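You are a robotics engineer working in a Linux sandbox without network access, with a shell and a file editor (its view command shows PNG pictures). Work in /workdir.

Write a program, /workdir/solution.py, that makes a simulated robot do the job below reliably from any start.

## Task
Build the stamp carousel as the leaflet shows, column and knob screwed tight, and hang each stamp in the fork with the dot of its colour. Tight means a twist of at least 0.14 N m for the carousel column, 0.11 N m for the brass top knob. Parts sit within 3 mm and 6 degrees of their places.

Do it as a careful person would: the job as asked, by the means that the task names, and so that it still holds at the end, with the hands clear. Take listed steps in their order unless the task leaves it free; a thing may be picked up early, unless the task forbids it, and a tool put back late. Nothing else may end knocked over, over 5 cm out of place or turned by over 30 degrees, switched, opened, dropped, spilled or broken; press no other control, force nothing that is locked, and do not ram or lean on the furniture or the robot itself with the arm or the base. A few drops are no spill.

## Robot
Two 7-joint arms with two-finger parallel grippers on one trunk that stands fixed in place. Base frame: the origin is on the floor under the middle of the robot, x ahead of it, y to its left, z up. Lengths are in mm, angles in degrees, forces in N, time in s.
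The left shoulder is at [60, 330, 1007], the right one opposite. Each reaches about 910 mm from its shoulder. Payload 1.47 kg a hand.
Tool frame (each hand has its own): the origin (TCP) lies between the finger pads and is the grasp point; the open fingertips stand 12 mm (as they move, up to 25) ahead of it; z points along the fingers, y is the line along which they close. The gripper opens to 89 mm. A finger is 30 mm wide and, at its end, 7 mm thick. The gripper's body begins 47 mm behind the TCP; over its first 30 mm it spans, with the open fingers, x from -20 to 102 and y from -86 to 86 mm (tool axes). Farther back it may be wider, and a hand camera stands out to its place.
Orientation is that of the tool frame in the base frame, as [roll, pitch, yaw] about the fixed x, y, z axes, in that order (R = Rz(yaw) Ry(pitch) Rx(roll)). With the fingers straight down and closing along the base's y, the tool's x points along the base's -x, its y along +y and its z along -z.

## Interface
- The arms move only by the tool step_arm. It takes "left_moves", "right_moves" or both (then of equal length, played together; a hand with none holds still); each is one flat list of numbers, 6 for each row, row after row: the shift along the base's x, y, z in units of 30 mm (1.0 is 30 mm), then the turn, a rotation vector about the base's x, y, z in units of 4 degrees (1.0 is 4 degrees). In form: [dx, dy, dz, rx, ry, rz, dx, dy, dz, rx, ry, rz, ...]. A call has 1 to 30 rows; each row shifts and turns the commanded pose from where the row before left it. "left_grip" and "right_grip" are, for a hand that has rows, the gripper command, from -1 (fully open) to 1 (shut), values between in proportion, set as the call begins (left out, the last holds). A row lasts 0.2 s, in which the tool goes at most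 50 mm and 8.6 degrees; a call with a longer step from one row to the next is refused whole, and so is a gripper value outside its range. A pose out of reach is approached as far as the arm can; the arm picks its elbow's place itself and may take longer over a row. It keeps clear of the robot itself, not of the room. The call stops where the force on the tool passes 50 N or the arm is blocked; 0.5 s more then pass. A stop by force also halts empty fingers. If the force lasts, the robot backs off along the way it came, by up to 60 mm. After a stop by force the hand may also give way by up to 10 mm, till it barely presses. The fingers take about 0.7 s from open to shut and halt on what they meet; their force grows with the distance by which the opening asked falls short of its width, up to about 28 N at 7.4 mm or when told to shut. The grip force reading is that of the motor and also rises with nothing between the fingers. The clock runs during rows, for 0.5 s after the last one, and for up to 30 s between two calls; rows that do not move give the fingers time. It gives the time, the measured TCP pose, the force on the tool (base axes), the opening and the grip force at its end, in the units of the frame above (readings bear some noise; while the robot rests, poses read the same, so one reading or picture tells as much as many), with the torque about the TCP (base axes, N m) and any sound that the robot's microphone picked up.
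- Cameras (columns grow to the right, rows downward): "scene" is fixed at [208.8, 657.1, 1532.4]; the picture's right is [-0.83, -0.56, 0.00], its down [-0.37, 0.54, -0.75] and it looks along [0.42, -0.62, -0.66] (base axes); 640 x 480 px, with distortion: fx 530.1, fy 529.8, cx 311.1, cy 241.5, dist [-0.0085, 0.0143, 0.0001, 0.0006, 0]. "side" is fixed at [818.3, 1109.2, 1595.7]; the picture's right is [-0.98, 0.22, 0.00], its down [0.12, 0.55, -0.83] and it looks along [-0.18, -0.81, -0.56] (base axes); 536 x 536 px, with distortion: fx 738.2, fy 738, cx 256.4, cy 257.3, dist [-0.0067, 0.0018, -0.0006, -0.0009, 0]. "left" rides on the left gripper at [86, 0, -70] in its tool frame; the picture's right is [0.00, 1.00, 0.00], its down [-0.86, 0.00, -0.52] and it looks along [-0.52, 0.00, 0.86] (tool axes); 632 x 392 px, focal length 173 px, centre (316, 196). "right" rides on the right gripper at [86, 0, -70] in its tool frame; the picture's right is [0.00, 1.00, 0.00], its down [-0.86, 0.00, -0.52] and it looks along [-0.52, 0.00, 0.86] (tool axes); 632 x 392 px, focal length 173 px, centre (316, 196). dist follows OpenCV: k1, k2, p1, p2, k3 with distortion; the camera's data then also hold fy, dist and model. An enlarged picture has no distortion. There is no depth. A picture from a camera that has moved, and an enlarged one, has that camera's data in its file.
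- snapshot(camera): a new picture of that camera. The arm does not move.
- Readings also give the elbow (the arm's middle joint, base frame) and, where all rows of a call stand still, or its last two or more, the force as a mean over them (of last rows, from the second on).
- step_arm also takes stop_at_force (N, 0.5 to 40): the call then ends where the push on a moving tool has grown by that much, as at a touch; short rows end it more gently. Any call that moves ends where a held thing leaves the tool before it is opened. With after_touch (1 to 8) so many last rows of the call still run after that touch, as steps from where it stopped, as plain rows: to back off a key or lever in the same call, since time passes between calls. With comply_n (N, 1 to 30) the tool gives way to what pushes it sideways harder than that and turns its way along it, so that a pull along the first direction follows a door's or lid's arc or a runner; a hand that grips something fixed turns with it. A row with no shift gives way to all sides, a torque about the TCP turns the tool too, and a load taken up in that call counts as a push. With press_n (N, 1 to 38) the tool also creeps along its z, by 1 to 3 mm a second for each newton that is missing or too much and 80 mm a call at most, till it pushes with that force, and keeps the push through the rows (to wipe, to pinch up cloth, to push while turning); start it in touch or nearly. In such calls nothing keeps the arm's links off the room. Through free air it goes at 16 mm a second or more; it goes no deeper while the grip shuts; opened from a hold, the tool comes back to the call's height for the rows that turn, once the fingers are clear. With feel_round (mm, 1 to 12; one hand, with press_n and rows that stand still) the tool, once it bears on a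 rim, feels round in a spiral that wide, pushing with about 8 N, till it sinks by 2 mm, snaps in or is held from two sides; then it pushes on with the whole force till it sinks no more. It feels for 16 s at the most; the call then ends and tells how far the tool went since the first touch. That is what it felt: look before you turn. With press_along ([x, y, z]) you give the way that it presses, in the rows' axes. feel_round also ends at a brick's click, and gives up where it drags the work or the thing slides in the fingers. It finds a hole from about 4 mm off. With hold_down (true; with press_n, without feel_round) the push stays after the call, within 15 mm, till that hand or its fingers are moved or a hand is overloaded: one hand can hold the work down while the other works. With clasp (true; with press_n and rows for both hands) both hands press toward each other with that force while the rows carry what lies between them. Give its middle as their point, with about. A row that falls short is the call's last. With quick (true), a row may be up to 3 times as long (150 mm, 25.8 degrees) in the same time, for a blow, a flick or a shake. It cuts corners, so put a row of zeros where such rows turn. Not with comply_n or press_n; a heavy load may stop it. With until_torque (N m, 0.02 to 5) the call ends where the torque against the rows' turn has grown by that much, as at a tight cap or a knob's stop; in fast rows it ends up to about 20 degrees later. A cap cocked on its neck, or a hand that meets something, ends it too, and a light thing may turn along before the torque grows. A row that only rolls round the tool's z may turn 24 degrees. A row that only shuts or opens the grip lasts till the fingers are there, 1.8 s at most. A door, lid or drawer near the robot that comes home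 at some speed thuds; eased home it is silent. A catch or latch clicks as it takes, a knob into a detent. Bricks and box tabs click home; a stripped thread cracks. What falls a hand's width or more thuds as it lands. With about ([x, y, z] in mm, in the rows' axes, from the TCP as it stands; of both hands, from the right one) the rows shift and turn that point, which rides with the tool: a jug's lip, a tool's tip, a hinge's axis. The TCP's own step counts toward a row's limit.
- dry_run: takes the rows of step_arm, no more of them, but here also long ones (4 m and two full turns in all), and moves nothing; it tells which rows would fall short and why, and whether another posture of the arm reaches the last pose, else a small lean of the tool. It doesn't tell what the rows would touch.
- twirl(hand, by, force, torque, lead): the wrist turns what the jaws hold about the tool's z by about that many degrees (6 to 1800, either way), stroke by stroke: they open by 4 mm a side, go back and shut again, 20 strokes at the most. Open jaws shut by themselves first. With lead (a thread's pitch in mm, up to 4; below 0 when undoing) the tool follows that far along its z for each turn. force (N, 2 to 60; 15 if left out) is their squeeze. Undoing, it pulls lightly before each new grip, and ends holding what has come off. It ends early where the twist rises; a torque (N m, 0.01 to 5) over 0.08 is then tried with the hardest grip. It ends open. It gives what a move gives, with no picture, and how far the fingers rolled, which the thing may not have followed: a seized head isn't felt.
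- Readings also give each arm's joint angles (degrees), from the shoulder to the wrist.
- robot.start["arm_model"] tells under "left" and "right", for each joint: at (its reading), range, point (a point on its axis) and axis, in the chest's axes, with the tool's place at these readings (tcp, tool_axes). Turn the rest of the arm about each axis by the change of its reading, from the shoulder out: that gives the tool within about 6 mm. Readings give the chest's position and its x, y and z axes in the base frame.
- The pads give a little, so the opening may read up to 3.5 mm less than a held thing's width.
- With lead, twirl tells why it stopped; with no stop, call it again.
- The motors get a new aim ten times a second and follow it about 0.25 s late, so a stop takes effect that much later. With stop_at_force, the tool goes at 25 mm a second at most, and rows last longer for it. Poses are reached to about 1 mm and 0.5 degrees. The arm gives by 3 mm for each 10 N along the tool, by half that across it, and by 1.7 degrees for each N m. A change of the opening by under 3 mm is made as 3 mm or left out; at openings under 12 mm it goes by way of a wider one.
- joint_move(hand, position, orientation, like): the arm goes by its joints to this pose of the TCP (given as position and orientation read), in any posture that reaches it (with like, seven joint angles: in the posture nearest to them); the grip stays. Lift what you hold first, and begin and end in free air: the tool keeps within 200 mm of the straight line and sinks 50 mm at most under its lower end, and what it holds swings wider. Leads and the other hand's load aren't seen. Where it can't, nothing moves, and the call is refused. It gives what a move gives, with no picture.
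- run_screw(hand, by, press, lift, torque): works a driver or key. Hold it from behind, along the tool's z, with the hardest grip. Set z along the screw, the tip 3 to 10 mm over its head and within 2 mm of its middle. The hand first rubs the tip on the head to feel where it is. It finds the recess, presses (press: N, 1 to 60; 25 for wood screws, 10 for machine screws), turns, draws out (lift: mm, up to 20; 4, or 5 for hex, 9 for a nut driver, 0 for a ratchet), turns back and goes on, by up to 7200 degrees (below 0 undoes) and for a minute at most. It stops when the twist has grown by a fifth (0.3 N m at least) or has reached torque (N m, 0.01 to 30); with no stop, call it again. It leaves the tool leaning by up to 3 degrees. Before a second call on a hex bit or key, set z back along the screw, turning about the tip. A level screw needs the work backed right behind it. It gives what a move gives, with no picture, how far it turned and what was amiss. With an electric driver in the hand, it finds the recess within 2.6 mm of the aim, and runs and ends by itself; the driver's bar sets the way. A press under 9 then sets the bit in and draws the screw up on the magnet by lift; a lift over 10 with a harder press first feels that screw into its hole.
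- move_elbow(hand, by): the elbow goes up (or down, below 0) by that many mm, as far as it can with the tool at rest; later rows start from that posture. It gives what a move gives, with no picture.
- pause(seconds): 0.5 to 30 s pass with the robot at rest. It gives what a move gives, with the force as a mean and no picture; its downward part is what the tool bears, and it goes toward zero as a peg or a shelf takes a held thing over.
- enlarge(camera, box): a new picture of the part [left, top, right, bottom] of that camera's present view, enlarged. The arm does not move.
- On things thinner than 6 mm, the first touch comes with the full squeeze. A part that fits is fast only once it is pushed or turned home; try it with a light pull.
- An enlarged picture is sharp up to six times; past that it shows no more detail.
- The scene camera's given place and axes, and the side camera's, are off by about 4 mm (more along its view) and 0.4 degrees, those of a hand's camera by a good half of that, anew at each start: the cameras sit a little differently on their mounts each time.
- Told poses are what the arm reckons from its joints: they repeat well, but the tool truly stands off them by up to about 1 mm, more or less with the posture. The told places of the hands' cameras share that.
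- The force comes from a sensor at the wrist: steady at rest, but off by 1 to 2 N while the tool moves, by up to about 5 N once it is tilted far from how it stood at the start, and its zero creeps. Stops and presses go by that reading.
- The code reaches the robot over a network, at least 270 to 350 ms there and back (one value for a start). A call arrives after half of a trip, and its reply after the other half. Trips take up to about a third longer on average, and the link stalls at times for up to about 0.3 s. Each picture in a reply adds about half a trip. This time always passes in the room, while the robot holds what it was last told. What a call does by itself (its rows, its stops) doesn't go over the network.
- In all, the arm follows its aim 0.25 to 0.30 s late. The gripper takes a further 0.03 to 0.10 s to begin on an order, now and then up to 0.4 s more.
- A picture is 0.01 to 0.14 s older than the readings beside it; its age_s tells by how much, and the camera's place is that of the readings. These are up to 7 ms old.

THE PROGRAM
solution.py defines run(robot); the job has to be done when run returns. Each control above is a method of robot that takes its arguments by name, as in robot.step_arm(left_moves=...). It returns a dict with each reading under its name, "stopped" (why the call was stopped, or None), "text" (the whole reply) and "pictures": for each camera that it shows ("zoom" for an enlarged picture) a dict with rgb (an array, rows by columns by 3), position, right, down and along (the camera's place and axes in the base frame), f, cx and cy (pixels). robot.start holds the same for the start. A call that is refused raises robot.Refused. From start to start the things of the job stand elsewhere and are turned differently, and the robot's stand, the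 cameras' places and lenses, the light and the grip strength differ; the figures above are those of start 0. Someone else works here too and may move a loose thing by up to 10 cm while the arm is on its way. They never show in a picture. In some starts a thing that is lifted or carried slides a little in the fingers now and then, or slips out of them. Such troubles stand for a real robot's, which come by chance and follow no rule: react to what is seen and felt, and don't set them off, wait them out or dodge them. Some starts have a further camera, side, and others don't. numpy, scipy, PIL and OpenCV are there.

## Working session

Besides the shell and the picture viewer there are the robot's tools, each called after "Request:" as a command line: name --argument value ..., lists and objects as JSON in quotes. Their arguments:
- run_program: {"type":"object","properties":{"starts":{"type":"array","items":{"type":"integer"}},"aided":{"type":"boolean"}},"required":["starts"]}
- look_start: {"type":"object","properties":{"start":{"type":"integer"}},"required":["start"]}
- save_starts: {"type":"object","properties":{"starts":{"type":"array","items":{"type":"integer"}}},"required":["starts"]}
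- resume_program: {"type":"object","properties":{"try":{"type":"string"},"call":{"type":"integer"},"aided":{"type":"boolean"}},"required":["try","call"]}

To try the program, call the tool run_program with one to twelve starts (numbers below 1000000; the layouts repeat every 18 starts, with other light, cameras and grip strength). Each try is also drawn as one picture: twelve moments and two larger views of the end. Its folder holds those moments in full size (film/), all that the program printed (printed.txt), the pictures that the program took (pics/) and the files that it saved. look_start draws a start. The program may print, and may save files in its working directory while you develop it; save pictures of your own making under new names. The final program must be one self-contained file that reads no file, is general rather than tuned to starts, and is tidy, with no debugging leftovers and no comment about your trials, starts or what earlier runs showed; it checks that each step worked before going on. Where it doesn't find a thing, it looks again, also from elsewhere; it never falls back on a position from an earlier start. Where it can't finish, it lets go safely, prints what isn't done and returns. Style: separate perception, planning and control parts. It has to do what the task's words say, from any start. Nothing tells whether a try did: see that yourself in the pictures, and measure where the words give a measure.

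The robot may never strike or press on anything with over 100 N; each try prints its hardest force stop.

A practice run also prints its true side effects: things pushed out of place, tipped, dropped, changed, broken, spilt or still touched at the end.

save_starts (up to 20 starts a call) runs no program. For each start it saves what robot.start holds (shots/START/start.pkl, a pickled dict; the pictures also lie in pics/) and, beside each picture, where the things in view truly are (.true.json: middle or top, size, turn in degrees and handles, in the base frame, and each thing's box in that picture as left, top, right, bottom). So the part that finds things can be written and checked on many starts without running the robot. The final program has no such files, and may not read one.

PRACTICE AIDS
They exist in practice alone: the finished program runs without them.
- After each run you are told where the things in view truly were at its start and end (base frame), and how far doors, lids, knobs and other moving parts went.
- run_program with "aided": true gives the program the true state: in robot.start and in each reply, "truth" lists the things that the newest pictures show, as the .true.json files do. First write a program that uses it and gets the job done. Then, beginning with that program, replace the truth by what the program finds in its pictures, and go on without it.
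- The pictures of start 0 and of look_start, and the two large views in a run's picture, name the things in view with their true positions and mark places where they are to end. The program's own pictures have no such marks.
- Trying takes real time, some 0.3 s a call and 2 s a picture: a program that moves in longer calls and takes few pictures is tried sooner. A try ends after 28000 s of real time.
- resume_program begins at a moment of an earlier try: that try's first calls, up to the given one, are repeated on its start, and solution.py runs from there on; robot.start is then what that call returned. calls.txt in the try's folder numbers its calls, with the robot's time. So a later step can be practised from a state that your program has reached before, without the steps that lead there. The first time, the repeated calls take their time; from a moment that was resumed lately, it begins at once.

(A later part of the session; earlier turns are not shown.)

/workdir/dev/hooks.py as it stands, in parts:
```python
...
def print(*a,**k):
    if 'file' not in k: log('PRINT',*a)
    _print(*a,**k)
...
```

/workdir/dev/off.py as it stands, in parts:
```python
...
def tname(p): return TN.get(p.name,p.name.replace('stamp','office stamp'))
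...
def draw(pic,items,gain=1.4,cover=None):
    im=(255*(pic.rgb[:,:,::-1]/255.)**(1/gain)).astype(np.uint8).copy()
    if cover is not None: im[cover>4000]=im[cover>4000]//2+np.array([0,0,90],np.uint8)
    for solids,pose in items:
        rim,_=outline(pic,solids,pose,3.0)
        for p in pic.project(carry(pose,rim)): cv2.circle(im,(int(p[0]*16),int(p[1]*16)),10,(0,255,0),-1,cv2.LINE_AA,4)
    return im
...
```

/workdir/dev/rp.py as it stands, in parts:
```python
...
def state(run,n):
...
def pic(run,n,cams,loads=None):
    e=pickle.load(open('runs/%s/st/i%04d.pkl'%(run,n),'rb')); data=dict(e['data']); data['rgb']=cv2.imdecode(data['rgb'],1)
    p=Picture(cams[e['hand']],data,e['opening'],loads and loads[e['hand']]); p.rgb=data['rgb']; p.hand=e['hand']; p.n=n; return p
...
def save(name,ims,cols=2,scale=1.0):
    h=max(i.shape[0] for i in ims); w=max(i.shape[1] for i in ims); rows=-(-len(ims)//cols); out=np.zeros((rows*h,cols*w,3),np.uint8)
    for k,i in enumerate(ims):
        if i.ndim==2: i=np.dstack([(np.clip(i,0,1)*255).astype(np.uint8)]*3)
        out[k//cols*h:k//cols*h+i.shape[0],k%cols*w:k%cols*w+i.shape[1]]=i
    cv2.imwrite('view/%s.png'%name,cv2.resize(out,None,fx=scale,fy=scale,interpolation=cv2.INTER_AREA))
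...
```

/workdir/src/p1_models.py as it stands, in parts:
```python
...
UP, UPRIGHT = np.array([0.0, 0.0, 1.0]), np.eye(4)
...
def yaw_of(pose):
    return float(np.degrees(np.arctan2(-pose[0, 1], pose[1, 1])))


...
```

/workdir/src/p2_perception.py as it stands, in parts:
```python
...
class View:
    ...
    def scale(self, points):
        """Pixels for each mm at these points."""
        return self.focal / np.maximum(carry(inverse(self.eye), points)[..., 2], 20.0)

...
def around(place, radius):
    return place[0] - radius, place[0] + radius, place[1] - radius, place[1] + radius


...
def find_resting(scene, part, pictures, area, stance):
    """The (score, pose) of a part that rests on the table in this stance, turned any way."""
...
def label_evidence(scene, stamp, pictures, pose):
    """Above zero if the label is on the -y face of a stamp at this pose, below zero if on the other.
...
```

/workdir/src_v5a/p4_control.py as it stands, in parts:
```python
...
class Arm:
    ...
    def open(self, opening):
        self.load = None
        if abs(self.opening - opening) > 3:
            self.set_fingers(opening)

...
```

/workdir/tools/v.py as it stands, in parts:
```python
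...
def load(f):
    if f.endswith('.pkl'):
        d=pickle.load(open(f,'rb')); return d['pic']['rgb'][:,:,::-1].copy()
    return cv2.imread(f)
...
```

```bash
cd /workdir; sed -n 331,640p src/p5_job.py; cat dev/hooks.py; cat dev/rp.py
```

```text
        arm.move(np.r_[goal[:2], max(arm.q[2], goal[2] + 10), goal[3:]])
        if not arm.feel(raised(goal, 5), 3.0, 3.0) and not arm.feel(raised(goal, -25), 2.5):
            raise Trouble("the table was not felt under the " + part.name)
        is_as_planned = abs(arm.q[2] - goal[2]) < 5 and lean_of(target) < 30
        self.release()
        part.pose = frame(part.spot, yaw_of(part.pose) * (len(part.yaws) > 1))
        part.is_lost = not is_as_planned

    def doubt(self, shape=None):
        """Random costs, so that a plan that has failed is not made again."""
        return self.chance.uniform(0, 3 * self.failures, shape)

    def plan_carry(self, part, turn_costs, keep_off):
        if part.is_fallen:
            return plan_righting(self.scene, part, self.doubt)
        if part.heights[0] > 3:
            keep_off = self.scene.foot
        bias = self.doubt((len(SHOULDERS), len(LEANS), len(SPINS)))
        bias += np.array([self.arms[hand] is not self.arm for hand in SHOULDERS])[:, None, None]
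        return plan_transfer(self.scene, part, turn_costs, bias, keep_off)

    def fetch(self, part, turn_costs=None, keep_off=None):
        """Get the part into a hand that can mount it, by way of the table if need be; returns the pose
        that it is to have. With keep_off, it is only put down again, away from that thing."""
        scene, checked, measured_by = self.scene, set(), None
        for _ in range(9):
            for lost in (scene.foot, part):
                if lost.pose is None or lost.is_lost:
                    self.find(lost)
            if part in scene.stamps and not keep_off:
                self.read_label(part)
            try:
                plan = self.plan_carry(part, turn_costs, keep_off)
            except Crowded:
                if keep_off or not self.make_room(part):
                    raise
                continue
            if plan.is_final and measured_by != plan.hand:
                turn, measured_by = inverse(scene.seat(part)) @ plan.target, self.use(plan.hand).hand
                self.measure_carousel(holding_pose(part, plan.target, plan.grasp))
                plan.target = scene.seat(part) @ turn
            if self.pick(part, plan, checked):
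                if plan.is_final:
                    return plan.target
                self.set_down(plan.target)
                if keep_off and np.linalg.norm(part.spot - keep_off.spot) > 120 + part.radius:
                    return None
            else:
                self.failures += 0.5
        raise Trouble("the %s could not be taken" % part.name)

    def make_room(self, part):
        """Move away the nearest loose thing that may be in the hand's way. Returns whether there was one."""
        scene = self.scene
        near = [other for other in scene.placed(without=[part, scene.leaflet, scene.foot])
                if not other.mounted and np.linalg.norm(other.spot - part.spot) < 110 + other.radius]
        if near:
            self.fetch(min(near, key=lambda other: np.linalg.norm(other.spot - part.spot)), keep_off=part)
        return bool(near)

    def retake(self, part):
        """Take a part that sits askew or too high on the carousel, and lift it a little."""
        hand, grasp = plan_retake(self.scene, part, self.doubt)
        arm = self.use(hand)
        arm.open(opening_for(part))
        self.travel(within_reach(hand, [raised(holding_pose(part, part.pose, grasp), hover_for(part))])[0])
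        self.grip(part, grasp, part.width)
        arm.feel(raised(arm.q, 5), 6.0, 2.5)

    # ---- the leaflet's steps ----

    def poke(self, aim, start, depth):
        """From a height over the aim, lower the held part to a lesser one. Returns where the hand got."""
        arm = self.arm
        arm.play(arm.line(np.r_[arm.q[:2], aim[2] + start, arm.q[3:]], 4.0)[1:])
        arm.play([raised(aim, start)])
        arm.feel(raised(aim, depth), 3.0, 1.0 if start - depth < 10 else 1.4)
        return arm.tool[:3, 3]

    def thread_on(self, part, seat, rest):
        """Put the held part on its peg, where it comes to rest so high over its seat. Where it catches
        on a rim, it is lifted and tried at the likeliest other spot."""
        arm, rims = self.arm, RIMS[part.name]
        top, last = rims[0][0], rims[-1][0]
        self.travel(within_reach(arm.hand, [raised(holding_pose(part, seat, arm.load[1]), top + 24)])[0])
        self.measure_load()
        goal, free_force = holding_pose(part, seat, arm.load[1]), arm.reading("force")
        # A touch well off the middle tells how high the peg's top really is.
        beside = shifted(goal, (rims[0][1] + 2.5) * heading(goal[3] + 90))
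        felt = self.poke(beside, top + 10, top - 6)[2] - top
        if abs(felt - goal[2]) > 4.5:
            raise Trouble("the %s's peg was not felt where it should be" % part.name)
        goal[2], search = felt, PegSearch([gap for _, gap in rims])
        for _ in range(20):
            offset = self.poke(shifted(goal, search.best_offset()), top + 2.5, last - 3.5) - goal[:3]
            if offset[2] < last - 1.5:
                arm.sink(goal[2] + rest, free_force)
                if arm.q[2] - goal[2] < rest + min(5.0, (last - rest) / 2):
                    return
            if offset[2] > top + 1:
                goal[2] += offset[2] - top
            search.note_catch(offset, int(np.argmin([abs(offset[2] - height) for height, _ in rims])))
        raise Trouble("the %s would not go on" % part.name)

    def mount(self, part, rest, turn_costs=0 * SPINS):
        """Put a part on the carousel and let go; the peg's place as it was felt is taken over."""
        scene = self.scene
        was_let_go_over_seat = part.is_lost and part.pose is not None and np.linalg.norm(part.spot - scene.foot.spot) < 15
        height = self.feel_top(part) if was_let_go_over_seat else None
        if height is None:
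            seat = self.fetch(part, turn_costs)
        else:
            seat = scene.seat(part) @ frame(yaw=yaw_of(part.pose))
            part.pose, part.is_lost = frame(height * UP) @ seat, False
            self.retake(part)
        self.thread_on(part, seat, rest)
        held = self.arm.tool @ self.arm.load[1]
        self.note(scene.foot, frame(on_table(held[:3, 3])), [])
        part.pose, part.mounted = scene.seat(part) @ frame(rest * UP, yaw_of(held)), True
        self.arm.open(opening_for(part))

    def fasten(self, part):
        """Put on the column or the knob, screw it tight, and see that it has gone right down."""
        scene = self.scene
        lead, rest, tight = THREADS[part.name]
        if not part.mounted:
            self.mount(part, rest)
        hand, q = plan_upright(scene, part, self.arm.hand if self.arm else None)
        arm = self.use(hand)
        arm.open(opening_for(part))
        if np.linalg.norm(arm.q[:3] - q[:3]) > 12:
            self.travel(raised(q, hover_for(part)))
        arm.move(np.r_[q[:3], arm.q[3], 0])
        for _ in range(int(rest / lead / 2) + 3):
            if arm.twirl(by=720, force=25, torque=tight + 0.06, lead=lead)["stopped"]:
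                break
        part.pose = scene.seat(part)
        twist = self.tighten(part, tight + 0.06)
        arm.open(opening_for(part))
        arm.rise(hover_for(part) - 10)
        if twist < tight + 0.015:
            raise Trouble("the %s took a twist of only %.2f N m" % (part.name, twist))
        height = self.feel_top(part)
        if height is None or height > 2.7:
            raise Trouble("the %s is not felt to be right down" % part.name)

    def tighten(self, part, aim):
        """Turn on with the hardest grip until the wrist feels the twist aimed at. Returns the most felt."""
        arm = self.arm
        arm.open(part.width + 10)
        q = plan_upright(self.scene, part, arm.hand)[1] + (0, 0, 0, 20, 0)
        arm.follow(np.array([arm.q, q]))
        slack, most = arm.twist(), 0.0
        arm.set_fingers(0)
        if abs(arm.opening - part.width) > 3.5:
            part.mounted, part.is_lost = False, True
            return 0.0
        for _ in range(16):
            arm.play([arm.q - (0, 0, 0, 2.5, 0)])
            most = max(most, abs(arm.twist() - slack))
            if most >= aim:
                break
        return most

    def put_wheel(self):
        """Move away what the wheel would overhang or crowd, and put it on the column."""
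        scene = self.scene
        scene.loading_side = plan_loading_side(scene)
        for part in [scene.knob, *scene.stamps]:
            if part.pose is not None and np.linalg.norm(part.spot - scene.foot.spot) < 132:
                self.fetch(part, keep_off=scene.foot)
        if not scene.wheel.mounted:
            self.mount(scene.wheel, 0.0, np.abs((SPINS - scene.loading_side + 30) % 60 - 30) / 6)
        self.arm.rise(hover_for(scene.wheel) - 10)

    def over_seat(self, stamp, height, outward):
        """The hand's pose with the held stamp so high over its seat, and so far out along its fork."""
        seat = self.scene.seat(stamp)
        return shifted(holding_pose(stamp, seat, self.arm.load[1]), height * UP - outward * seat[:3, 1])

    def slide_in(self, stamp):
        """Carry the stamp to the mouth of its fork, and along the fork to near its end."""
        self.fetch(stamp, np.where(SPINS == 0, 0, np.inf))
        arm = self.arm
        self.travel(self.over_seat(stamp, ENTRY_LIFT, ENTRY_RING - FORK_RING))
        self.measure_load()
        arm.move(self.over_seat(stamp, ENTRY_LIFT, ENTRY_RING - FORK_RING))
        if arm.feel(self.over_seat(stamp, ENTRY_LIFT, FORK_SPARE), 2.5, 2.5):
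            raise Trouble("the %s met something on its way into the fork" % stamp.name)

    def turn_wheel(self, stamp):
        """With the stamp as a crank, turn the wheel so that the next empty fork faces the loading side."""
        arm, scene, start = self.arm, self.scene, self.arm.q
        turn = plan_wheel_turn(scene, arm.hand, start, stamp)
        if turn:
            self.shaken = set(scene.stamps)
            arm.play(swung(scene, start, turn)[1:], stop_at_force=4.0)
            self.note(scene.wheel, scene.wheel.pose @ frame(yaw=arm.q[3] - start[3]), [])

    def put_home(self, stamp):
        """Feel for the end of the fork, lower the stamp until the wheel bears its head, and let go."""
        arm, outward = self.arm, -FORK_SPARE
        arm.follow(np.array([arm.q, unwound(arm.hand, self.over_seat(stamp, 6, FORK_SPARE))]), 4.0)
        if arm.feel(self.over_seat(stamp, 6, outward), 1.7, 0.6):
            outward = (self.over_seat(stamp, 6, 0) - arm.q)[:3] @ self.scene.seat(stamp)[:3, 1] + FORK_PLAY
            arm.play([self.over_seat(stamp, 6, outward)])
        if not arm.feel(self.over_seat(stamp, -6, outward), 2.0):
            raise Trouble("the wheel was not felt under the %s's head" % stamp.name)
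        self.release()
        stamp.mounted = True

    def hang(self, stamp):
        """Hang a stamp in its fork, or put it right there."""
        if stamp.mounted or stamp.is_lost:
            self.review(stamp)
        if stamp not in self.unhung:
            return
        if stamp.mounted:
            self.retake(stamp)
        else:
            self.slide_in(stamp)
            self.turn_wheel(stamp)
        self.put_home(stamp)
        self.review(stamp)
        if stamp in self.unhung:
            raise Trouble("the %s does not hang right" % stamp.name)

    # ---- the whole ----

    def leave_wheel(self):
        """Draw a held stamp out of its fork, or from under the wheel."""
        arm = self.arm
        offset = (arm.tool @ arm.load[1])[:3, 3] - self.scene.wheel.place
        radius = np.hypot(*offset[:2])
        if radius < ENTRY_RING - 3 and offset[2] < 0:
            arm.feel(raised(arm.q, np.clip(PLATE - STAMP_HANG + ENTRY_LIFT - offset[2], 0.1, 12)), 4.0, 3.0)
            arm.feel(shifted(arm.q, offset * (1, 1, 0) * (ENTRY_RING / radius - 1)), 4.0, 3.0)

    def recover(self):
        """After a trouble: get the hand into free air, and put back on the table whatever it holds."""
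        arm = self.arm
        if arm.load and arm.load[0] in self.scene.stamps and self.scene.wheel.mounted:
            self.leave_wheel()
        if arm.q[2] < 1100:
            arm.feel(within_reach(arm.hand, [raised(arm.q, 45)])[0], 6.0, 4.0)
        if arm.load:
            if arm.load[0] is self.scene.column and arm.opening < 15:
                self.measure_load(find_dangling, 70)
            if self.failures > 2:
                self.use(arm.hand)
            self.set_down(plan_rest(self.scene, arm.hand, arm.q, arm.opening, arm.load))

    def attempt(self, step, tries=5):
        """Do a step, trying again after troubles. Returns whether it was done."""
        for self.failures in range(tries):
            try:
                if self.is_troubled and self.arm:
                    self.recover()
                self.is_troubled = False
                step()
                return True
            except Trouble as trouble:
                self.is_troubled = True
                print("Trouble:", trouble)
        return False

    def build(self):
        """Follow the leaflet. Returns what is left undone."""
        scene = self.scene
        steps = [("find the foot", self.get_ready), ("find the parts", self.take_stock),
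                 ("screw the column on", partial(self.fasten, scene.column)), ("put the wheel on", self.put_wheel),
                 ("screw the knob on", partial(self.fasten, scene.knob))]
        while steps and self.attempt(steps[0][1], tries=7):
            steps.pop(0)
        rounds = dict.fromkeys(scene.stamps, 0)
        while not steps and any(rounds[stamp] < 4 for stamp in self.unhung):
            stamp = min(self.unhung, key=lambda stamp: (rounds[stamp], scene.off_loading_side(stamp)))
            rounds[stamp] += 1
            self.attempt(partial(self.hang, stamp), tries=3)
        return [name for name, _ in steps] + ["hang the " + stamp.name for stamp in self.unhung]

    def let_go(self):
        """The last resort: lower the load where it is until something bears it, and open the fingers."""
        arm = self.arm
        arm.feel(np.r_[arm.q[:2], TABLE + FINGERTIP, arm.q[3:]], 3.0, 3.0)
        self.release()

    def leave(self):
        """Put down what is held and take the hands away."""
        if not self.attempt(self.park) and self.arm.load:
            self.is_troubled = False
            self.attempt(self.let_go, tries=1)
            self.attempt(self.park)


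def run(robot):
    job = Job(robot)
    undone = job.build()
    job.leave()
    print("Not done: " + ", ".join(undone) if undone else "The carousel is built.")


# ======== DEV HOOKS ========
import pickle, time, os, traceback
np.set_printoptions(precision=2,suppress=True,linewidth=220)
_LOG=open('log.txt','w'); _S=dict(job=None,truth={},n=0,fit=0,t=0,depth=0)
def log(*a):
    print('%4d %6.1f'%(_S['n'],_S['t']),' '*_S['depth'],*a,file=_LOG); _LOG.flush()
_TN={'leaflet':'stamp carousel leaflet','foot':'iron carousel foot','wheel':'carousel wheel','column':'carousel column','knob':'brass top knob'}
def _err(part,pose):
    t=_S['truth'].get(_TN.get(part.name,part.name.replace('stamp','office stamp')))
    if not t or pose is None: return ''
    c=carry(pose,(0,0,part.height/2)); m=60 if part.name=='wheel' else 360
    y=((yaw_of(pose)-t['yaw']-(30 if m==60 else 0)+m/2)%m-m/2) if len(part.yaws)>1 else 0
    return 'ERR %s yaw %.1f tilt %s'%(c-t['centre'],y,t['tilt'])
def _short(a):
    if isinstance(a,Part): return a.name
    if isinstance(a,Transfer): return 'T(%s to %s lean %d %s)'%(a.hand,wrap(tool_pose(a.target@inverse(a.grasp))*[0,0,0,1,1])[3:].round(),lean_of(a.target),a.target[:3,3].round())+str(a.is_final)
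    if isinstance(a,np.ndarray): return str(a[:3,3].round(1))+' %.1f/%.1f'%(yaw_of(a),lean_of(a)) if a.shape==(4,4) else (str(a.round(1)) if a.size<7 else '')
    if isinstance(a,(list,dict,set,Picture)): return ''
    if isinstance(a,tuple): return '('+','.join(_short(x) for x in a)+')'
    if isinstance(a,float): return '%.2f'%a
    return str(a)
def _trace(cls,name,post=None):
    f=getattr(cls,name)
    def g(self,*a,**k):
        log('>',name,*map(_short,a)); _S['depth']+=1
        try: r=f(self,*a,**k)
        finally: _S['depth']-=1
        x=post(self,a,r) if post else ''
        if r is not None and not isinstance(r,(Picture,list)) or x: log('<',name,_short(r),x)
        return r
    setattr(cls,name,g)
for _n in 'drag turn_wheel put_home look_at_side get_ready take_stock survey find look_round read_label pick grip set_down fetch thread_on mount fasten tighten put_wheel hang slide_in retake release feel_top recover make_room leave_wheel let_go park'.split()+list(globals().get('_MORE',[])):
    if hasattr(Job,_n): _trace(Job,_n)
_trace(Job,'calibrate',lambda s,a,r:'cam %s %s foot %s'%(s.arm.camera.error[:3,3],Rotation.from_matrix(s.arm.camera.error[:3,:3]).as_rotvec(degrees=True),_err(s.scene.foot,s.scene.foot.pose)))
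_trace(Job,'review',lambda s,a,r:str([p.name[:3] for p in s.unhung if p.mounted or p.is_lost])+' '+_err(s.scene.wheel,s.scene.wheel.pose))
_trace(Job,'poke',lambda s,a,r:'')
_trace(Job,'measure_carousel')
_ml=Job.measure_load
def _measure_load(s,*a,**k):
    part,g0=s.arm.load; r=_ml(s,*a,**k); g1=s.arm.load[1]; G=(0,0,part.grip_height)
    log('load',part.name,'d',carry(g1,G)-carry(g0,G),'rot',Rotation.from_matrix(g1[:3,:3]@g0[:3,:3].T).as_rotvec(degrees=True),'end',g1[:3,3]-g0[:3,3],'w',s.arm.opening,_err(part,s.arm.tool@g1)); return r
Job.measure_load=_measure_load
_fu=find_resting
def find_resting(scene,part,pictures,area,stance):
    s,p=_fu(scene,part,pictures,area,stance); log('seen',part.name,'%.2f'%s,_short(p) if p is not None else '',_err(part,p)); return s,p
_fn=find_near
def find_near(scene,part,pictures,pose,*a):
    s,p=_fn(scene,part,pictures,pose,*a); log('near',part.name,'%.2f'%s,'d',p[:3,3]-pose[:3,3],_err(part,p)); return s,p
_ff=find_in_fingers
def find_in_fingers(scene,picture):
    s,g=_ff(scene,picture); log('infingers %.2f'%s,'before',_err(picture.load[0],picture.tool@picture.load[1])); return s,g
_fh=find_hanging
def find_hanging(scene,stamp,picture,span):
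    p=_fh(scene,stamp,picture,span); log('hanging',stamp.name,'sharp %.1f'%Look(scene,stamp,[picture]).square_up(stamp.pose,span,4.0)[0],'lab %.2f'%label_evidence(scene,stamp,[picture],p),'misturn %.1f'%wrap(yaw_of(p)-yaw_of(scene.seat(stamp))),_err(stamp,p)); return p
_pl=plan_low_route
def plan_low_route(scene,hand,start,goal,opening,load):
    t=time.process_time(); r=_pl(scene,hand,start,goal,opening,load); b=carry(tool_frame(r)@load[1],load[0].corners)[...,2].min(1)-TABLE
    log('route %.1fs'%(time.process_time()-t),' '.join('(%d,%d,%d)'%(*r[k,:2],b[k]) for k in np.linspace(0,len(r)-1,8).astype(int))); return r
_mt=Job.gone_things
def _moved(s,but):
    r=_mt(s,but)
    if r: log('MOVED?',[p.name for p in r])
    return r
Job.gone_things=_moved
_call=Arm.call
def _c(s,control,**k):
    r=_call(s,control,**k); _S['n']+=1; _S['t']=r.get('time',_S['t'])
    for t in r.get('truth') or []: _S['truth'][t['name']]=t
    if control not in('enlarge','snapshot'):
        o={a:b for a,b in k.items() if 'moves' not in a and a!='hand'}; n=len(k.get(s.hand+'_moves',[]))//6
        log('.',s.hand[0],control[:5],n,o or '',np.r_[s.tool[:3,3],wrap(tool_pose(s.tool)[3:])].round(1),'F',s.reading('force'),'tw %.3f'%s.twist(),'w',s.opening,'el',s.reading('elbow')[2],'J',s.reading('joint angles')[[0,2,4,5,6]].round(),
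            *[(a,r[a]) for a in r if a in('fingers rolled',) or 'sound' in a or 'heard' in a],'STOP '+r['stopped'].replace('the force on the tool changed by as much as was asked','touch')[:110].split('; the commanded')[0] if r.get('stopped') else '')
    return r
Arm.call=_c
_pi=Picture.__init__
def _pinit(s,camera,data,*a,**k):
    _pi(s,camera,data,*a,**k); s.rgb=data['rgb']; s.n=_S['n']; s.raw=data
Picture.__init__=_pinit
_fit=Look.fit
def _f(s,pose,*a,**k):
    r=_fit(s,pose,*a,**k); os.makedirs('fit',exist_ok=True); _S['fit']+=1
    if len(s.pictures)<3:
      for pic,cover in s:
        im=(255*(pic.rgb[:,:,::-1]/255.)**(1/1.4)).astype(np.uint8).copy()
        for P,c in((pose,(0,0,255)),(r,(0,255,0))):
            pts=carry(P,outline(pic,s.part.marks,P,2.0)[0])
            if len(pts):
              for p in pic.project(pts[pic.shows(cover,pts)]): cv2.circle(im,(int(p[0]*16),int(p[1]*16)),12,c,-1,cv2.LINE_AA,4)
        cv2.imwrite('fit/%04d_%s.jpg'%(pic.n,s.part.name.split()[0]),im)
    return r
Look.fit=_f
def _dump(job,name):
    st=dict(scene=job.scene,cams={h:a.camera for h,a in job.arms.items()},loads={h:a.load for h,a in job.arms.items()},hand=job.arm and job.arm.hand)
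    def plain(o):
        if isinstance(o,Part): return o.name
    d=dict(poses={p.name:(p.pose,p.mounted,p.label,p.is_lost) for p in job.scene.parts},scene={k:v for k,v in job.scene.__dict__.items() if k in('forks','table_rim','dot_misfits','loading_side')},
           cams={h:a.camera.__dict__ for h,a in job.arms.items()},loads={h:a.load and (a.load[0].name,a.load[1]) for h,a in job.arms.items()},hand=st['hand'],truth=_S['truth'])
    os.makedirs('st',exist_ok=True); pickle.dump(d,open('st/%s.pkl'%name,'wb'))
def _restore(job,f):
    d=pickle.load(open(f,'rb')); by={p.name:p for p in job.scene.parts}
    for n,(a,b,c,e) in d['poses'].items(): by[n].pose,by[n].mounted,by[n].label,by[n].is_lost=a,b,c,e
    job.uncalibrated=[]; job.unhung=[p for p in job.scene.stamps if not p.mounted]
    job.scene.__dict__.update(d['scene'])
    if 'table_rim' not in d['scene']:
        e=pickle.load(open(f[:-6]+'02.pkl','rb')); job.scene.table_rim=ConvexHull(np.concatenate([carry(a,by[n].solids[0].corners) for n,(a,*_) in e['poses'].items() if a is not None])[:,:2]).equations
    for h,a in job.arms.items():
        a.camera.__dict__.update(d['cams'][h]); a.load=d['loads'][h] and (by[d['loads'][h][0]],d['loads'][h][1]); a.grip_width=a.opening
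    job.arm=d['hand'] and job.arms[d['hand']]
_ap=Arm.picture
def _pic(s,*a,**k):
    r=_ap(s,*a,**k); _dump(_S['job'],'p%04d'%_S['n']); pickle.dump(dict(data=dict(r.raw,rgb=cv2.imencode('.png',r.rgb)[1]),opening=r.opening,hand=s.hand),open('st/i%04d.pkl'%_S['n'],'wb')); return r
Arm.picture=_pic
_att=Job.attempt
def _attempt(s,step,*a,**k):
    _S['step']=_S.get('step',-1)+1
    if _RESUME and _S['step']<_RESUME[1]: return True
    if _STOP is not None and _S['step']>=_STOP: return False
    _dump(s,'step%02d'%_S['step']); log('=== STEP',_S['step'],'call',_S['n'])
    return _att(s,step,*a,**k)
Job.attempt=_attempt
_print=print
def print(*a,**k):
    if 'file' not in k: log('PRINT',*a)
    _print(*a,**k)
_ji=Job.__init__
def _jinit(s,robot):
    _ji(s,robot); _S['job']=s
    if _RESUME: _restore(s,'/workdir/runs/%s/st/step%02d.pkl'%_RESUME[:2]); _S['n']=_RESUME[2]; s.scene.loading_side=s.scene.loading_side or (plan_loading_side(s.scene) if s.scene.wheel.mounted else None); log('loading',s.scene.loading_side)
Job.__init__=_jinit
_run=run
def run(robot):
    for t in robot.start.get('truth') or []: _S['truth'][t['name']]=t
    t0=time.process_time()
    try: _run(robot)
    except Exception:
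        log(traceback.format_exc()); _print(traceback.format_exc()[-400:])
    if robot.start.get('truth'):
        for c in ('scene','left','right'):
            for t in robot.snapshot(camera=c).get('truth') or []: _S['truth'][t['name']]=t
        T=_S['truth']; C=lambda n:np.array(T[n]['centre']); F=C(_TN['foot']); o=[]
        for n,z in (('column',893.5),('wheel',940.5),('knob',965.5)):
            d=C(_TN[n])-F
            if np.hypot(*d[:2])>1.6 or abs(C(_TN[n])[2]-z)>1.6 or T[_TN[n]]['tilt']>2: o.append('%s %s'%(n,d))
        for c in COLOURS:
            t=T[c+' office stamp']; d=C(c+' office stamp')-F; a=np.degrees(np.arctan2(d[1],d[0])); e=(np.hypot(*d[:2])-56.6,t['centre'][2]-916,float(wrap(t['yaw']-a-90)),t['tilt'])
            log('FINAL',c,np.array(e))
            if abs(e[0])>2 or abs(e[1])>1.1 or abs(e[2])>4 or e[3]>2: o.append('%s %s'%(c,np.array(e).round(1)))
        _print('CHECK',*(o or ['ok']))
    _print('end t=%.0f calls=%d cpu=%.0f'%(_S['t'],_S['n'],time.process_time()-t0))

# ---- fault injection: open the fingers once, where the load first is so near the foot's axis ----
if _FAULT:
    _play=Arm.play
    def _p(s,poses,*a,**k):
        F=_S.setdefault('faults',None)
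        if F is None:
            rng=np.random.default_rng(int(abs(s.robot.start['left_position'][0]*10+s.robot.start['right_position'][1]*1000)))
            F=_S['faults']={n:float(rng.uniform(*v)) for n,v in _FAULT[int(rng.integers(len(_FAULT)))].items()}; _print('FAULTS',{n:round(v) for n,v in F.items()})
        n=s.load and s.load[0].name.split()[0]
        if n in F and len(poses)>1 and lean_of(s.tool@s.load[1])<30:
            d=np.linalg.norm((tool_frame(poses)@s.load[1])[:,:2,3]-_S['job'].scene.foot.place[:2],axis=1); hit=np.flatnonzero(d<F[n])
            if len(hit) and d[0]>F[n]-3:
                del F[n]; _play(s,poses[:hit[0]+1],*a,**k); log('INJECT',n,'r %.0f'%d[hit[0]],'h %.0f'%((s.tool@s.load[1])[2,3]-TABLE))
                if n=='column' and (s.tool@s.load[1])[2,3]<TABLE+30:
                    q=s.q; ld=s.load; s.load=None; s.set_fingers(s.opening+8); _play(s,[raised(q,8)]); s.set_fingers(0)
                    if s.opening<15: _play(s,[np.r_[q[:2],q[2]+40,q[3:]]]); log('by pin')
                    s.load=ld; s.check_load()
                s.set_fingers(s.opening+14); s.call('pause',seconds=1.0); s.set_fingers(0); s.check_load()
        return _play(s,poses,*a,**k)
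    Arm.play=_p
exec(open('/workdir/dev/off.py').read())
def state(run,n):
    d=pickle.load(open('runs/%s/st/p%04d.pkl'%(run,n),'rb')); S=Scene(); by={p.name:p for p in S.parts}
    for k,(a,b,c,e) in d['poses'].items():
        if k in by: by[k].pose,by[k].mounted,by[k].label,by[k].is_lost=a,b,c,e
    S.__dict__.update(d['scene']); cams={}
    if 'table_rim' not in d['scene']:
        e=pickle.load(open('runs/%s/st/step02.pkl'%run,'rb')); S.table_rim=ConvexHull(np.concatenate([carry(a,by[k].solids[0].corners) for k,(a,*_) in e['poses'].items() if a is not None])[:,:2]).equations
    for h in d['cams']: cams[h]=Camera(); cams[h].__dict__.update(d['cams'][h])
    loads={h:l and (by[l[0]],l[1]) for h,l in d['loads'].items()}
    return S,cams,loads,d['truth'],by
def pic(run,n,cams,loads=None):
    e=pickle.load(open('runs/%s/st/i%04d.pkl'%(run,n),'rb')); data=dict(e['data']); data['rgb']=cv2.imdecode(data['rgb'],1)
    p=Picture(cams[e['hand']],data,e['opening'],loads and loads[e['hand']]); p.rgb=data['rgb']; p.hand=e['hand']; p.n=n; return p
def pics(run): return sorted(int(f[-8:-4]) for f in glob.glob('runs/%s/st/i*.pkl'%run))
def save(name,ims,cols=2,scale=1.0):
    h=max(i.shape[0] for i in ims); w=max(i.shape[1] for i in ims); rows=-(-len(ims)//cols); out=np.zeros((rows*h,cols*w,3),np.uint8)
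    for k,i in enumerate(ims):
        if i.ndim==2: i=np.dstack([(np.clip(i,0,1)*255).astype(np.uint8)]*3)
        out[k//cols*h:k//cols*h+i.shape[0],k%cols*w:k%cols*w+i.shape[1]]=i
    cv2.imwrite('view/%s.png'%name,cv2.resize(out,None,fx=scale,fy=scale,interpolation=cv2.INTER_AREA))
def terr(part,pose,T):
    t=T.get(tname(part)); return carry(pose,(0,0,part.height/2))-t['centre']
```

```bash
cd /workdir; cat tools/ed.py tools/lg.sh dev/t26.py dev/t32.py; ls runs | tail -15; tools/lg.sh 019_start70 495 530 230
```

```text
def edit(f,pairs):
    s=open(f).read()
    for a,b in pairs:
        assert s.count(a)==1,(f,s.count(a),a[:70])
        s=s.replace(a,b)
    open(f,'w').write(s)
def between(f,a,b,new):
    s=open(f).read(); i=s.index(a); j=s.index(b,i) if b else len(s)
    open(f,'w').write(s[:i]+new+s[j:])
P1,P2,P3,P4,P5=['/workdir/src/'+n+'.py' for n in('p1_models','p2_perception','p3_planning','p4_control','p5_job')]
#!/bin/bash
# lg.sh run from to : compact log between calls
awk -v a=$2 -v b=$3 '$1>=a && $1<=b' runs/$1/log.txt | sed -E 's/^ *([0-9]+) +[0-9.]+ +/\1 /; s/ el [0-9.]+ J \[[^]]*\]//; s/ +/ /g; s/STOP stopped in row ([0-9]+) \([a-z]+ hand\):/STOP \1/; s/\{.stop_at_force.: ([0-9.]+)\}/f\1/; s/step_ //' | cut -c1-${4:-170}
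exec(open('/workdir/dev/rp.py').read())
run=sys.argv[1]; ims=[]
for n in map(int,sys.argv[2:]):
    S,cams,loads,T,by=state(run,n); p=pic(run,n,cams,loads)
    ims.append(draw(p,[(q.solids[:1],q.pose) for q in S.stamps if q.pose is not None]))
save('k',ims,2)
import re,glob,sys,numpy as np
for run in sorted(sum([glob.glob('runs/%s_*'%r) for r in sys.argv[1:]],[])):
    prev={}; out=[]; worst=0; n=0;big=0
    for l in open(run+'/log.txt'):
        m=re.match(r' *(\d+) +[\d.]+ +\. ([lr]) (\w+) (\d+).*?\[([^\]]*)\] F .* el ([\d.]+) J \[([^\]]*)\]',re.sub(r'\{.*\}','',l))
        if not m: continue
        c,h,kind,rows=int(m[1]),m[2],m[3],int(m[4]); q=np.array(m[5].split(),float); J=np.array(m[7].split(),float); off=np.sqrt(max(297.6**2-(float(m[6])-1007)**2,0))
        t=np.abs(J[:3]).max()>85; n+=1; big+=abs(J[1])>45
        if h in prev and t and not prev[h][0] and kind!='joint': out.append('   %d%s r%d %s J%s -> %s J%s off %d'%(c,h,rows,prev[h][1].round().astype(int).tolist(),prev[h][2][:3].astype(int).tolist(),q.round().astype(int).tolist(),J[:3].astype(int).tolist(),off))
        if h=='r' and t: worst=max(worst,-off*np.sin(np.radians(J[0])))
        prev[h]=(t,q,J)
    print(run[5:],'worst right %d'%worst,'J3>45: %d%%'%(100*big/n)); [print(o) for o in out[:3]]
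018_start57
018_start60
018_start62
019_start66
019_start67
019_start68
019_start69
019_start70
019_start71
019_start72
019_start73
019_start74
019_start75
019_start76
019_start77
495 . r 3 [ 672.4 -135.6 968.9 -58.8 -0.3] F [-0.2 0. -0.1] tw -0.020 w 23.7 
496 . r 13 f2.0 [ 672.7 -135.9 960.3 -58.8 -0.4] F [0.1 0.2 1. ] tw -0.030 w 23.7 STOP 12 touch
496 > release
497 . r 1 {'right_grip': -0.026966292134831482} [ 672.7 -135.8 960.4 -58.8 0.1] F [0. 0.1 0.3] tw -0.030 w 45.6 
498 . r 6 [ 672.7 -135.8 991.5 -58.8 0.1] F [-0.1 0. 0. ] tw -0.020 w 45.6 
498 > review blue stamp
499 . r 1 {'right_grip': -1.0} [ 672.7 -135.7 991.4 -58.8 0.1] F [-0.1 0.1 0.1] tw -0.020 w 88.3 
500 . r 11 [ 575.9 -77.9 1032.9 -18.4 14.9] F [0.3 0.2 0.4] tw -0.019 w 88.3 
502 . r 15 [ 604.1 -148.5 1033.4 61. 15. ] F [0. 0. 0.8] tw -0.029 w 88.3 
503 near wheel 0.94 d [1.12 0.38 0. ] ERR [ 0.52 -0.62 0.5 ] yaw -0.1 tilt 0
503 near red stamp 0.79 d [1.11 0.94 0. ] ERR [0.64 0.38 0. ] yaw 2.3 tilt 0
503 near blue stamp 0.86 d [0.04 1.02 0. ] ERR [ 0.55 -0.66 0. ] yaw -1.1 tilt 0
503 near purple stamp 0.75 d [ 0.41 -0.33 0. ] ERR [ 0.61 -0.35 0. ] yaw 0.3 tilt 0
503 near black stamp 0.07 d [ -8.89 -18.6 0. ] ERR [-14.67 265.44 104. ] yaw -70.1 tilt 89
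503 > look_at_side blue stamp (-1)
504 . r 13 [ 686.3 -259. 938.8 17.9 14.9] F [0.2 0. 0.6] tw -0.029 w 88.3 
505 hanging blue stamp sharp 37.0 lab 1.00 misturn 1.0 ERR [ 0.55 -0.66 0. ] yaw -0.1 tilt 0
505 < review None ['bla'] ERR [ 0.52 -0.62 0.5 ] yaw -0.1 tilt 0
505 === STEP 9 call 505
505 > hang green stamp
505 > slide_in green stamp
505 > fetch green stamp 
505 > read_label green stamp
505 > look_at_side green stamp (-1,1)
506 . r 11 [ 515.9 -446.3 945.4 6. 15.1] F [0.4 0.2 0.6] tw -0.008 w 88.3 
507 seen green stamp 0.73 [ 633.2 -269.5 800. ] 150.0/0.0 ERR [ 0.19 -2.46 0. ] yaw 0.0 tilt 0
507 > measure_carousel [ 617.8 -151.3 961. 44.9 0. ]
508 . r 17 [ 623.7 -190.2 1012.8 84.9 0.2] F [ 0. -0.1 0.4] tw -0.020 w 88.3 
510 . r 15 [ 538.8 -105.6 1012.8 4.9 0.1] F [0.1 0. 0.3] tw -0.020 w 88.3 
511 near wheel 0.95 d [-0.08 0.18 0. ] ERR [ 0.44 -0.43 0.5 ] yaw -0.1 tilt 0
511 > pick green stamp T(right to [45. 0.] lean 0 [ 618. -151. 879.])True 
512 . r 1 {'right_grip': -0.03370786516853941} [ 538.8 -105.5 1012.9 5. 0.1] F [0.1 0. 0.3] tw -0.020 w 46.1 
513 . r 12 [ 633. -269. 927.6 30.1 -0.1] F [-0.1 0. 0.2] tw -0.020 w 46.1 
515 seen green stamp 0.62 [ 634.5 -267.6 800. ] 148.9/0.0 ERR [ 1.54 -0.58 0. ] yaw -1.1 tilt 0
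515 > grip green stamp [ 0. 0. 82.] -120.0/180.0 24.00
516 . r 5 [ 634.1 -267.5 907.3 29.1 0. ] F [ 0. -0.1 0.3] tw -0.020 w 46.1 
517 . r 8 f4.0 [ 634.4 -267.5 882.1 29.1 -0.1] F [-0.2 0. 0.3] tw -0.020 w 46.1 
518 . r 3 [ 634.5 -267.6 882.4 29.1 0. ] F [-0.2 0. 0.1] tw -0.020 w 46.1 
519 . r 1 {'right_grip': 1.0} [ 634.5 -267.6 882.4 29.1 0. ] F [-0.1 0. 0.3] tw -0.030 w 23.7 
520 . r 6 [ 634.7 -268. 905.1 29.1 0. ] F [-0.1 0. 0. ] tw -0.020 w 23.7 
521 load green stamp d [-0. -0. 1.22] rot [ 0. -0. -2.] end [ 0. -0. 1.22] w 23.7 ERR [ 1.74 0.03 -1.52] yaw -179.1 tilt 1
521 < pick True 
521 < fetch [ 617.7 -151.1 879. ] -15.1/0.0 
521 route 0.1s (634,-267,24) (619,-261,24) (606,-255,25) (602,-244,36) (596,-228,53) (593,-218,64) (598,-208,75) (606,-192,91)
522 . r 11 [ 606.5 -192.7 972.7 42.8 0. ] F [0. 0. 0.1] tw -0.030 w 23.7 
523 load green stamp d [ 0. 0. -0.08] rot [-0. -0. 0.21] end [-0. 0. -0.08] w 23.7 ERR [ 1.7 0.16 -1.84] yaw -179.6 tilt 1
524 . r 4 [ 606.5 -192.6 972.7 43.3 0. ] F [ 0. -0.1 0.2] tw -0.020 w 23.7 
525 . r 18 f2.5 [ 616.3 -153.4 972.4 43.3 0. ] F [-0.1 0.2 -0.1] tw -0.030 w 23.7 
525 > turn_wheel green stamp
526 . r 18 f4.0 [ 673.6 -138. 972.8 103.1 -0.1] F [-0.2 -0.1 0. ] tw -0.010 w 23.7 
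526 > put_home green stamp
527 . r 5 [ 675.2 -138.9 968.5 103.1 0. ] F [-0.2 0.2 0. ] tw -0.020 w 23.7 
528 . r 12 f1.7 [ 671. -134.9 968.8 103.1 0. ] F [ 0. -0.1 0. ] tw -0.020 w 23.7 
529 . r 14 f2.0 [ 670.7 -134.5 960.8 103.1 -0.1] F [-0.3 0.2 0.9] tw -0.030 w 23.7 STOP 11 touch
529 > release
530 . r 1 {'right_grip': -0.026966292134831482} [ 670.7 -134.6 960.8 103.1 -0.1] F [-0.2 -0.1 0.4] tw -0.020 w 45.6 
```

```bash
cd /workdir; cat > dev/t33.py <<'E'
exec(open('/workdir/dev/rp.py').read())
run='019_start70'
ims=[]
for n in (507,515):
    S,cams,loads,T,by=state(run,n); p=pic(run,n,cams,loads); st=by['green stamp']
    print(n,'label',st.label,'yaw',yaw_of(st.pose),T[tname(st)]['yaw'],st.is_lost)
    s,pose=find_resting(S,st,[p],around(st.place,15),UPRIGHT)
    print(s,yaw_of(pose),label_evidence(S,st,[p],pose),p.scale(pose[:3,3]))
    ims.append(draw(p,[(st.solids[:1],pose)]))
save('k',ims,2)
E
python3 dev/t33.py
```

```text
507 label 0.10137886990549339 yaw 150.18421632925148 150.0 False
0.7314167919360277 150.04852865735927 -1.0 2.6142091492377135
515 label 0.8986211300945066 yaw -29.95147134264074 150.0 False
0.6161310135443707 148.93960706219613 0.2378531504453325 3.6298459175355693
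```

View /workdir/view/k.png

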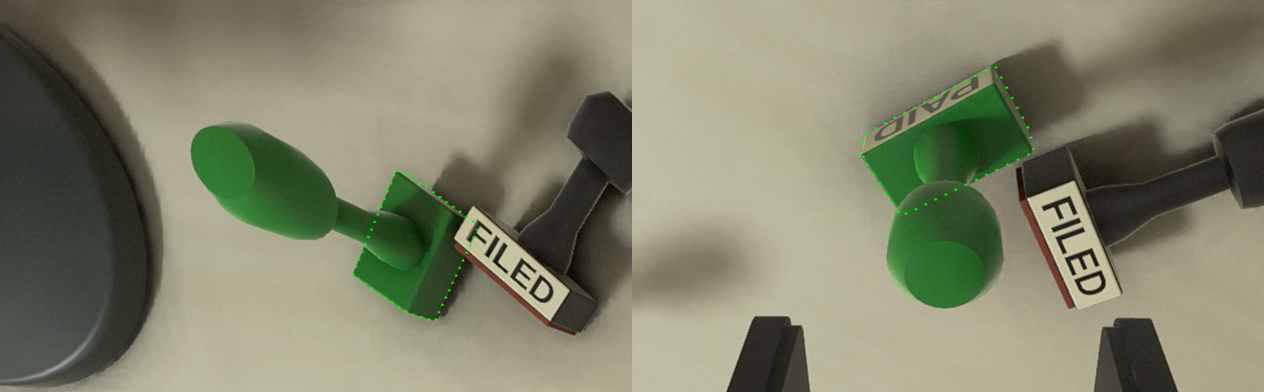

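```bash
cd /workdir; python3 dev/t32.py 017 019 2>&1 | cut -c1-170 | head -80
```

```text
017_start54 worst right 0 J3>45: 23%
   217r r16 [400, -500, 1130, -25, 0] J[64, -52, -38] -> [572, -359, 928, 4, 15] J[94, -84, -60] off 225
   220r r21 [400, -500, 1130, -25, 0] J[63, -52, -38] -> [733, -284, 927, -92, 0] J[158, -122, -46] off 267
   304r r20 [400, -500, 1130, -25, 0] J[62, -52, -37] -> [412, -126, 929, 21, 15] J[86, -53, -40] off 129
017_start55 worst right 216 J3>45: 16%
   325r r14 [464, -47, 929, 68, 30] J[-30, 60, 51] -> [547, -259, 945, 8, 0] J[-101, 103, 22] off 120
   328r r24 [400, -500, 1130, -25, 0] J[-80, 40, 16] -> [566, 51, 1013, 90, 0] J[-114, 126, 34] off 230
   359r r17 [566, 88, 1033, 91, 15] J[-1, 64, -30] -> [381, 17, 923, 19, 30] J[-87, 138, -51] off 39
017_start56 worst right 208 J3>45: 21%
   85r r21 [450, -330, 1120, 0, 35] J[-27, 19, 25] -> [451, 140, 981, -2, 15] J[-73, 106, 34] off 218
   130l r18 [368, 175, 1032, -41, 15] J[-28, 37, 40] -> [466, 82, 886, -90, -35] J[-88, 119, 6] off 214
   143l r17 [470, 59, 1121, 0, 35] J[-56, 56, 59] -> [400, 499, 1130, 25, 0] J[-87, 44, 19] off 111
017_start57 worst right 223 J3>45: 9%
   229r r11 [434, -83, 924, 6, 30] J[-33, 74, 48] -> [497, 70, 945, 42, 0] J[-95, 120, 34] off 209
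   232r r23 [400, -500, 1130, -25, 0] J[-64, 29, 10] -> [558, 61, 1013, -34, 0] J[-110, 118, 41] off 237
   263r r12 [626, -48, 1033, 80, 15] J[-21, 69, -29] -> [463, -131, 924, 55, 30] J[-93, 112, -30] off 144
017_start58 worst right 225 J3>45: 8%
   218r r10 [326, 60, 975, 22, 30] J[-13, 70, 37] -> [461, 166, 1034, -5, 15] J[-82, 108, 34] off 228
017_start59 worst right 245 J3>45: 7%
   328r r19 [418, -431, 946, 10, 15] J[-67, 43, 42] -> [544, 43, 1012, -34, 0] J[-100, 96, 55] off 249
017_start60 worst right 0 J3>45: 4%
017_start61 worst right 0 J3>45: 7%
   268l r27 [430, -75, 899, -100, 0] J[71, -26, 11] -> [509, 59, 971, 62, 0] J[86, -63, 19] off 131
   279l r19 [553, 139, 996, 126, 0] J[83, -76, 28] -> [454, 129, 1034, 30, 15] J[104, -58, -40] off 120
   291l r12 [471, 206, 1033, -55, 15] J[76, -53, -21] -> [662, 201, 940, -71, 15] J[140, -116, -28] off 217
017_start62 worst right 0 J3>45: 0%
017_start63 worst right 0 J3>45: 7%
017_start64 worst right 164 J3>45: 21%
   259r r13 [632, -311, 885, -15, 0] J[50, -63, 40] -> [517, -355, 1031, -43, 15] J[102, -116, 29] off 166
   331r r18 [687, -219, 887, -106, -25] J[42, -54, 64] -> [559, -305, 1032, -44, 15] J[109, -108, 2] off 71
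   366r r10 [549, 175, 847, 29, 25] J[66, -23, 12] -> [421, 202, 848, 15, 25] J[92, -37, 5] off 209
017_start65 worst right 0 J3>45: 6%
019_start66 worst right 238 J3>45: 18%
   261r r10 [593, -25, 992, 30, 0] J[-4, 53, -30] -> [508, -74, 1033, 61, 15] J[-71, 104, -6] off 74
   297r r15 [516, -78, 1032, 70, 15] J[-35, 60, 12] -> [479, -13, 1033, -10, 15] J[-57, 90, 10] off 106
   327r r15 [517, -78, 1034, 70, 15] J[-41, 66, 12] -> [479, -15, 1033, -10, 15] J[-58, 86, 22] off 148
019_start67 worst right 0 J3>45: 1%
019_start68 worst right 0 J3>45: 0%
019_start69 worst right 0 J3>45: 6%
019_start70 worst right 196 J3>45: 10%
   44r r27 [674, -143, 1008, 132, 0] J[-13, 64, -45] -> [470, -60, 1120, 0, 35] J[-105, 152, -41] off 61
   327r r14 [634, -318, 890, -30, -25] J[23, -52, 46] -> [510, -349, 1042, -47, 15] J[105, -118, 26] off 161
   711r r10 [695, 67, 977, -26, 30] J[59, -60, 27] -> [580, -72, 1033, -24, 15] J[88, -74, 20] off 167
019_start71 worst right 208 J3>45: 7%
   45r r29 [619, 22, 984, 146, 0] J[6, 61, -45] -> [471, -60, 1120, 0, 35] J[-101, 149, -43] off 71
019_start72 worst right 208 J3>45: 1%
   45r r29 [632, 12, 983, 144, 0] J[7, 60, -46] -> [470, -60, 1120, 0, 35] J[-102, 150, -42] off 66
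019_start73 worst right 226 J3>45: 6%
   45r r30 [584, 40, 995, 153, 0] J[2, 71, -50] -> [470, -61, 1120, 0, 35] J[-93, 143, -46] off 82
   324r r7 [553, 87, 1033, 76, 15] J[-5, 64, -29] -> [453, 15, 1030, 72, 15] J[-51, 97, -13] off 98
   375r r15 [589, -150, 1031, -7, 15] J[-41, 68, -23] -> [535, -66, 1031, 73, 15] J[-49, 88, -22] off 150
019_start74 worst right 0 J3>45: 3%
019_start75 worst right 0 J3>45: 0%
019_start76 worst right 197 J3>45: 8%
   45r r30 [468, 179, 971, 157, 0] J[20, 68, -50] -> [470, -59, 1120, 0, 35] J[-89, 140, -48] off 88
019_start77 worst right 229 J3>45: 10%
   45r r28 [626, -14, 998, 140, 0] J[0, 64, -45] -> [470, -60, 1120, 0, 35] J[-100, 149, -43] off 66
   302r r16 [495, -335, 940, 20, 15] J[-51, 47, 30] -> [533, 19, 1013, -18, 0] J[-98, 111, 37] off 207
   331r r15 [565, 3, 1033, -14, 15] J[-11, 67, -44] -> [601, -63, 1033, 67, 15] J[-35, 88, -44] off 227
```

```bash
cd /workdir; grep -n "blocked\|PRINT" runs/019_start76/log.txt | cut -c1-260 | head -20; python3 - <<'E'
import pickle,numpy as np
d=pickle.load(open('/workdir/shots/0/start.pkl','rb'))
m=d['arm_model']['right']
for k in m: print(k,np.round(np.array(m[k],float),2).tolist())
E
```

```text
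43:  48  119.1    . r step_ 12  [ 458.4 -224.8 1120.4    0.2   35.1] F [-0.8  0.1 -0.3] tw -0.022 w 88.7 el 1223.9 J [-104.  144.  -56.   70.   56.] STOP stopped in row 8 (right hand): the arm was blocked (forearm on something outside)
44:  48  119.1  PRINT Trouble: the right hand did not get there (stopped in row 8 (right hand): the arm was blocked (forearm on something outside); the commanded pose is now the measured one)
49:  49  121.4     . r step_ 12  [ 458.4 -227.2 1133.9   -0.5   33.1] F [-0.5 -0.1  0.1] tw -0.022 w 88.7 el 1229.9 J [-102.  144.  -53.   74.   55.] STOP stopped in row 4 (right hand): the arm was blocked (forearm on something outside)
166: 128  403.6  PRINT Trouble: the wheel slipped out of the fingers
201: 157  471.9  PRINT Trouble: the wheel was not found
234: 184  538.9  PRINT Trouble: the wheel was not found
267: 211  606.0  PRINT Trouble: the wheel was not found
300: 238  674.2  PRINT Trouble: the wheel was not found
332: 264  738.9  PRINT Trouble: the wheel was not found
366: 292  808.6  PRINT Trouble: the wheel was not found
371: 293  814.7  PRINT Not done: put the wheel on, screw the knob on, hang the red stamp, hang the yellow stamp, hang the green stamp, hang the blue stamp, hang the purple stamp, hang the black stamp
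at [84.03, -26.09, -49.69, 117.7, -19.97, 80.44, -139.04]
range [[-175.0, 175.0], [-116.0, 118.0], [-175.0, 175.0], [-3.0, 181.0], [-175.0, 175.0], [-95.0, 178.0], [-175.0, 175.0]]
point [[60.0, -330.0, 0.0], [60.0, -330.0, 0.0], [46.6, -458.1, 263.2], [89.6, -432.0, 278.1], [371.6, -223.2, 293.2], [371.6, -223.2, 293.2], [429.2, -173.6, 196.2]]
axis [[0.0, 0.0, 1.0], [-0.99, 0.1, 0.0], [-0.05, -0.44, 0.9], [-0.57, 0.75, 0.34], [0.75, 0.64, -0.17], [-0.65, 0.76, -0.0], [0.0, -0.0, -1.0]]
slides [0.0, 0.0, 0.0, 0.0, 0.0, 0.0, 0.0]
tcp [429.4, -173.8, 46.4]
tool_axes [[-1.0, 0.0, -0.0], [0.0, 1.0, -0.0], [0.0, -0.0, -1.0]]
```

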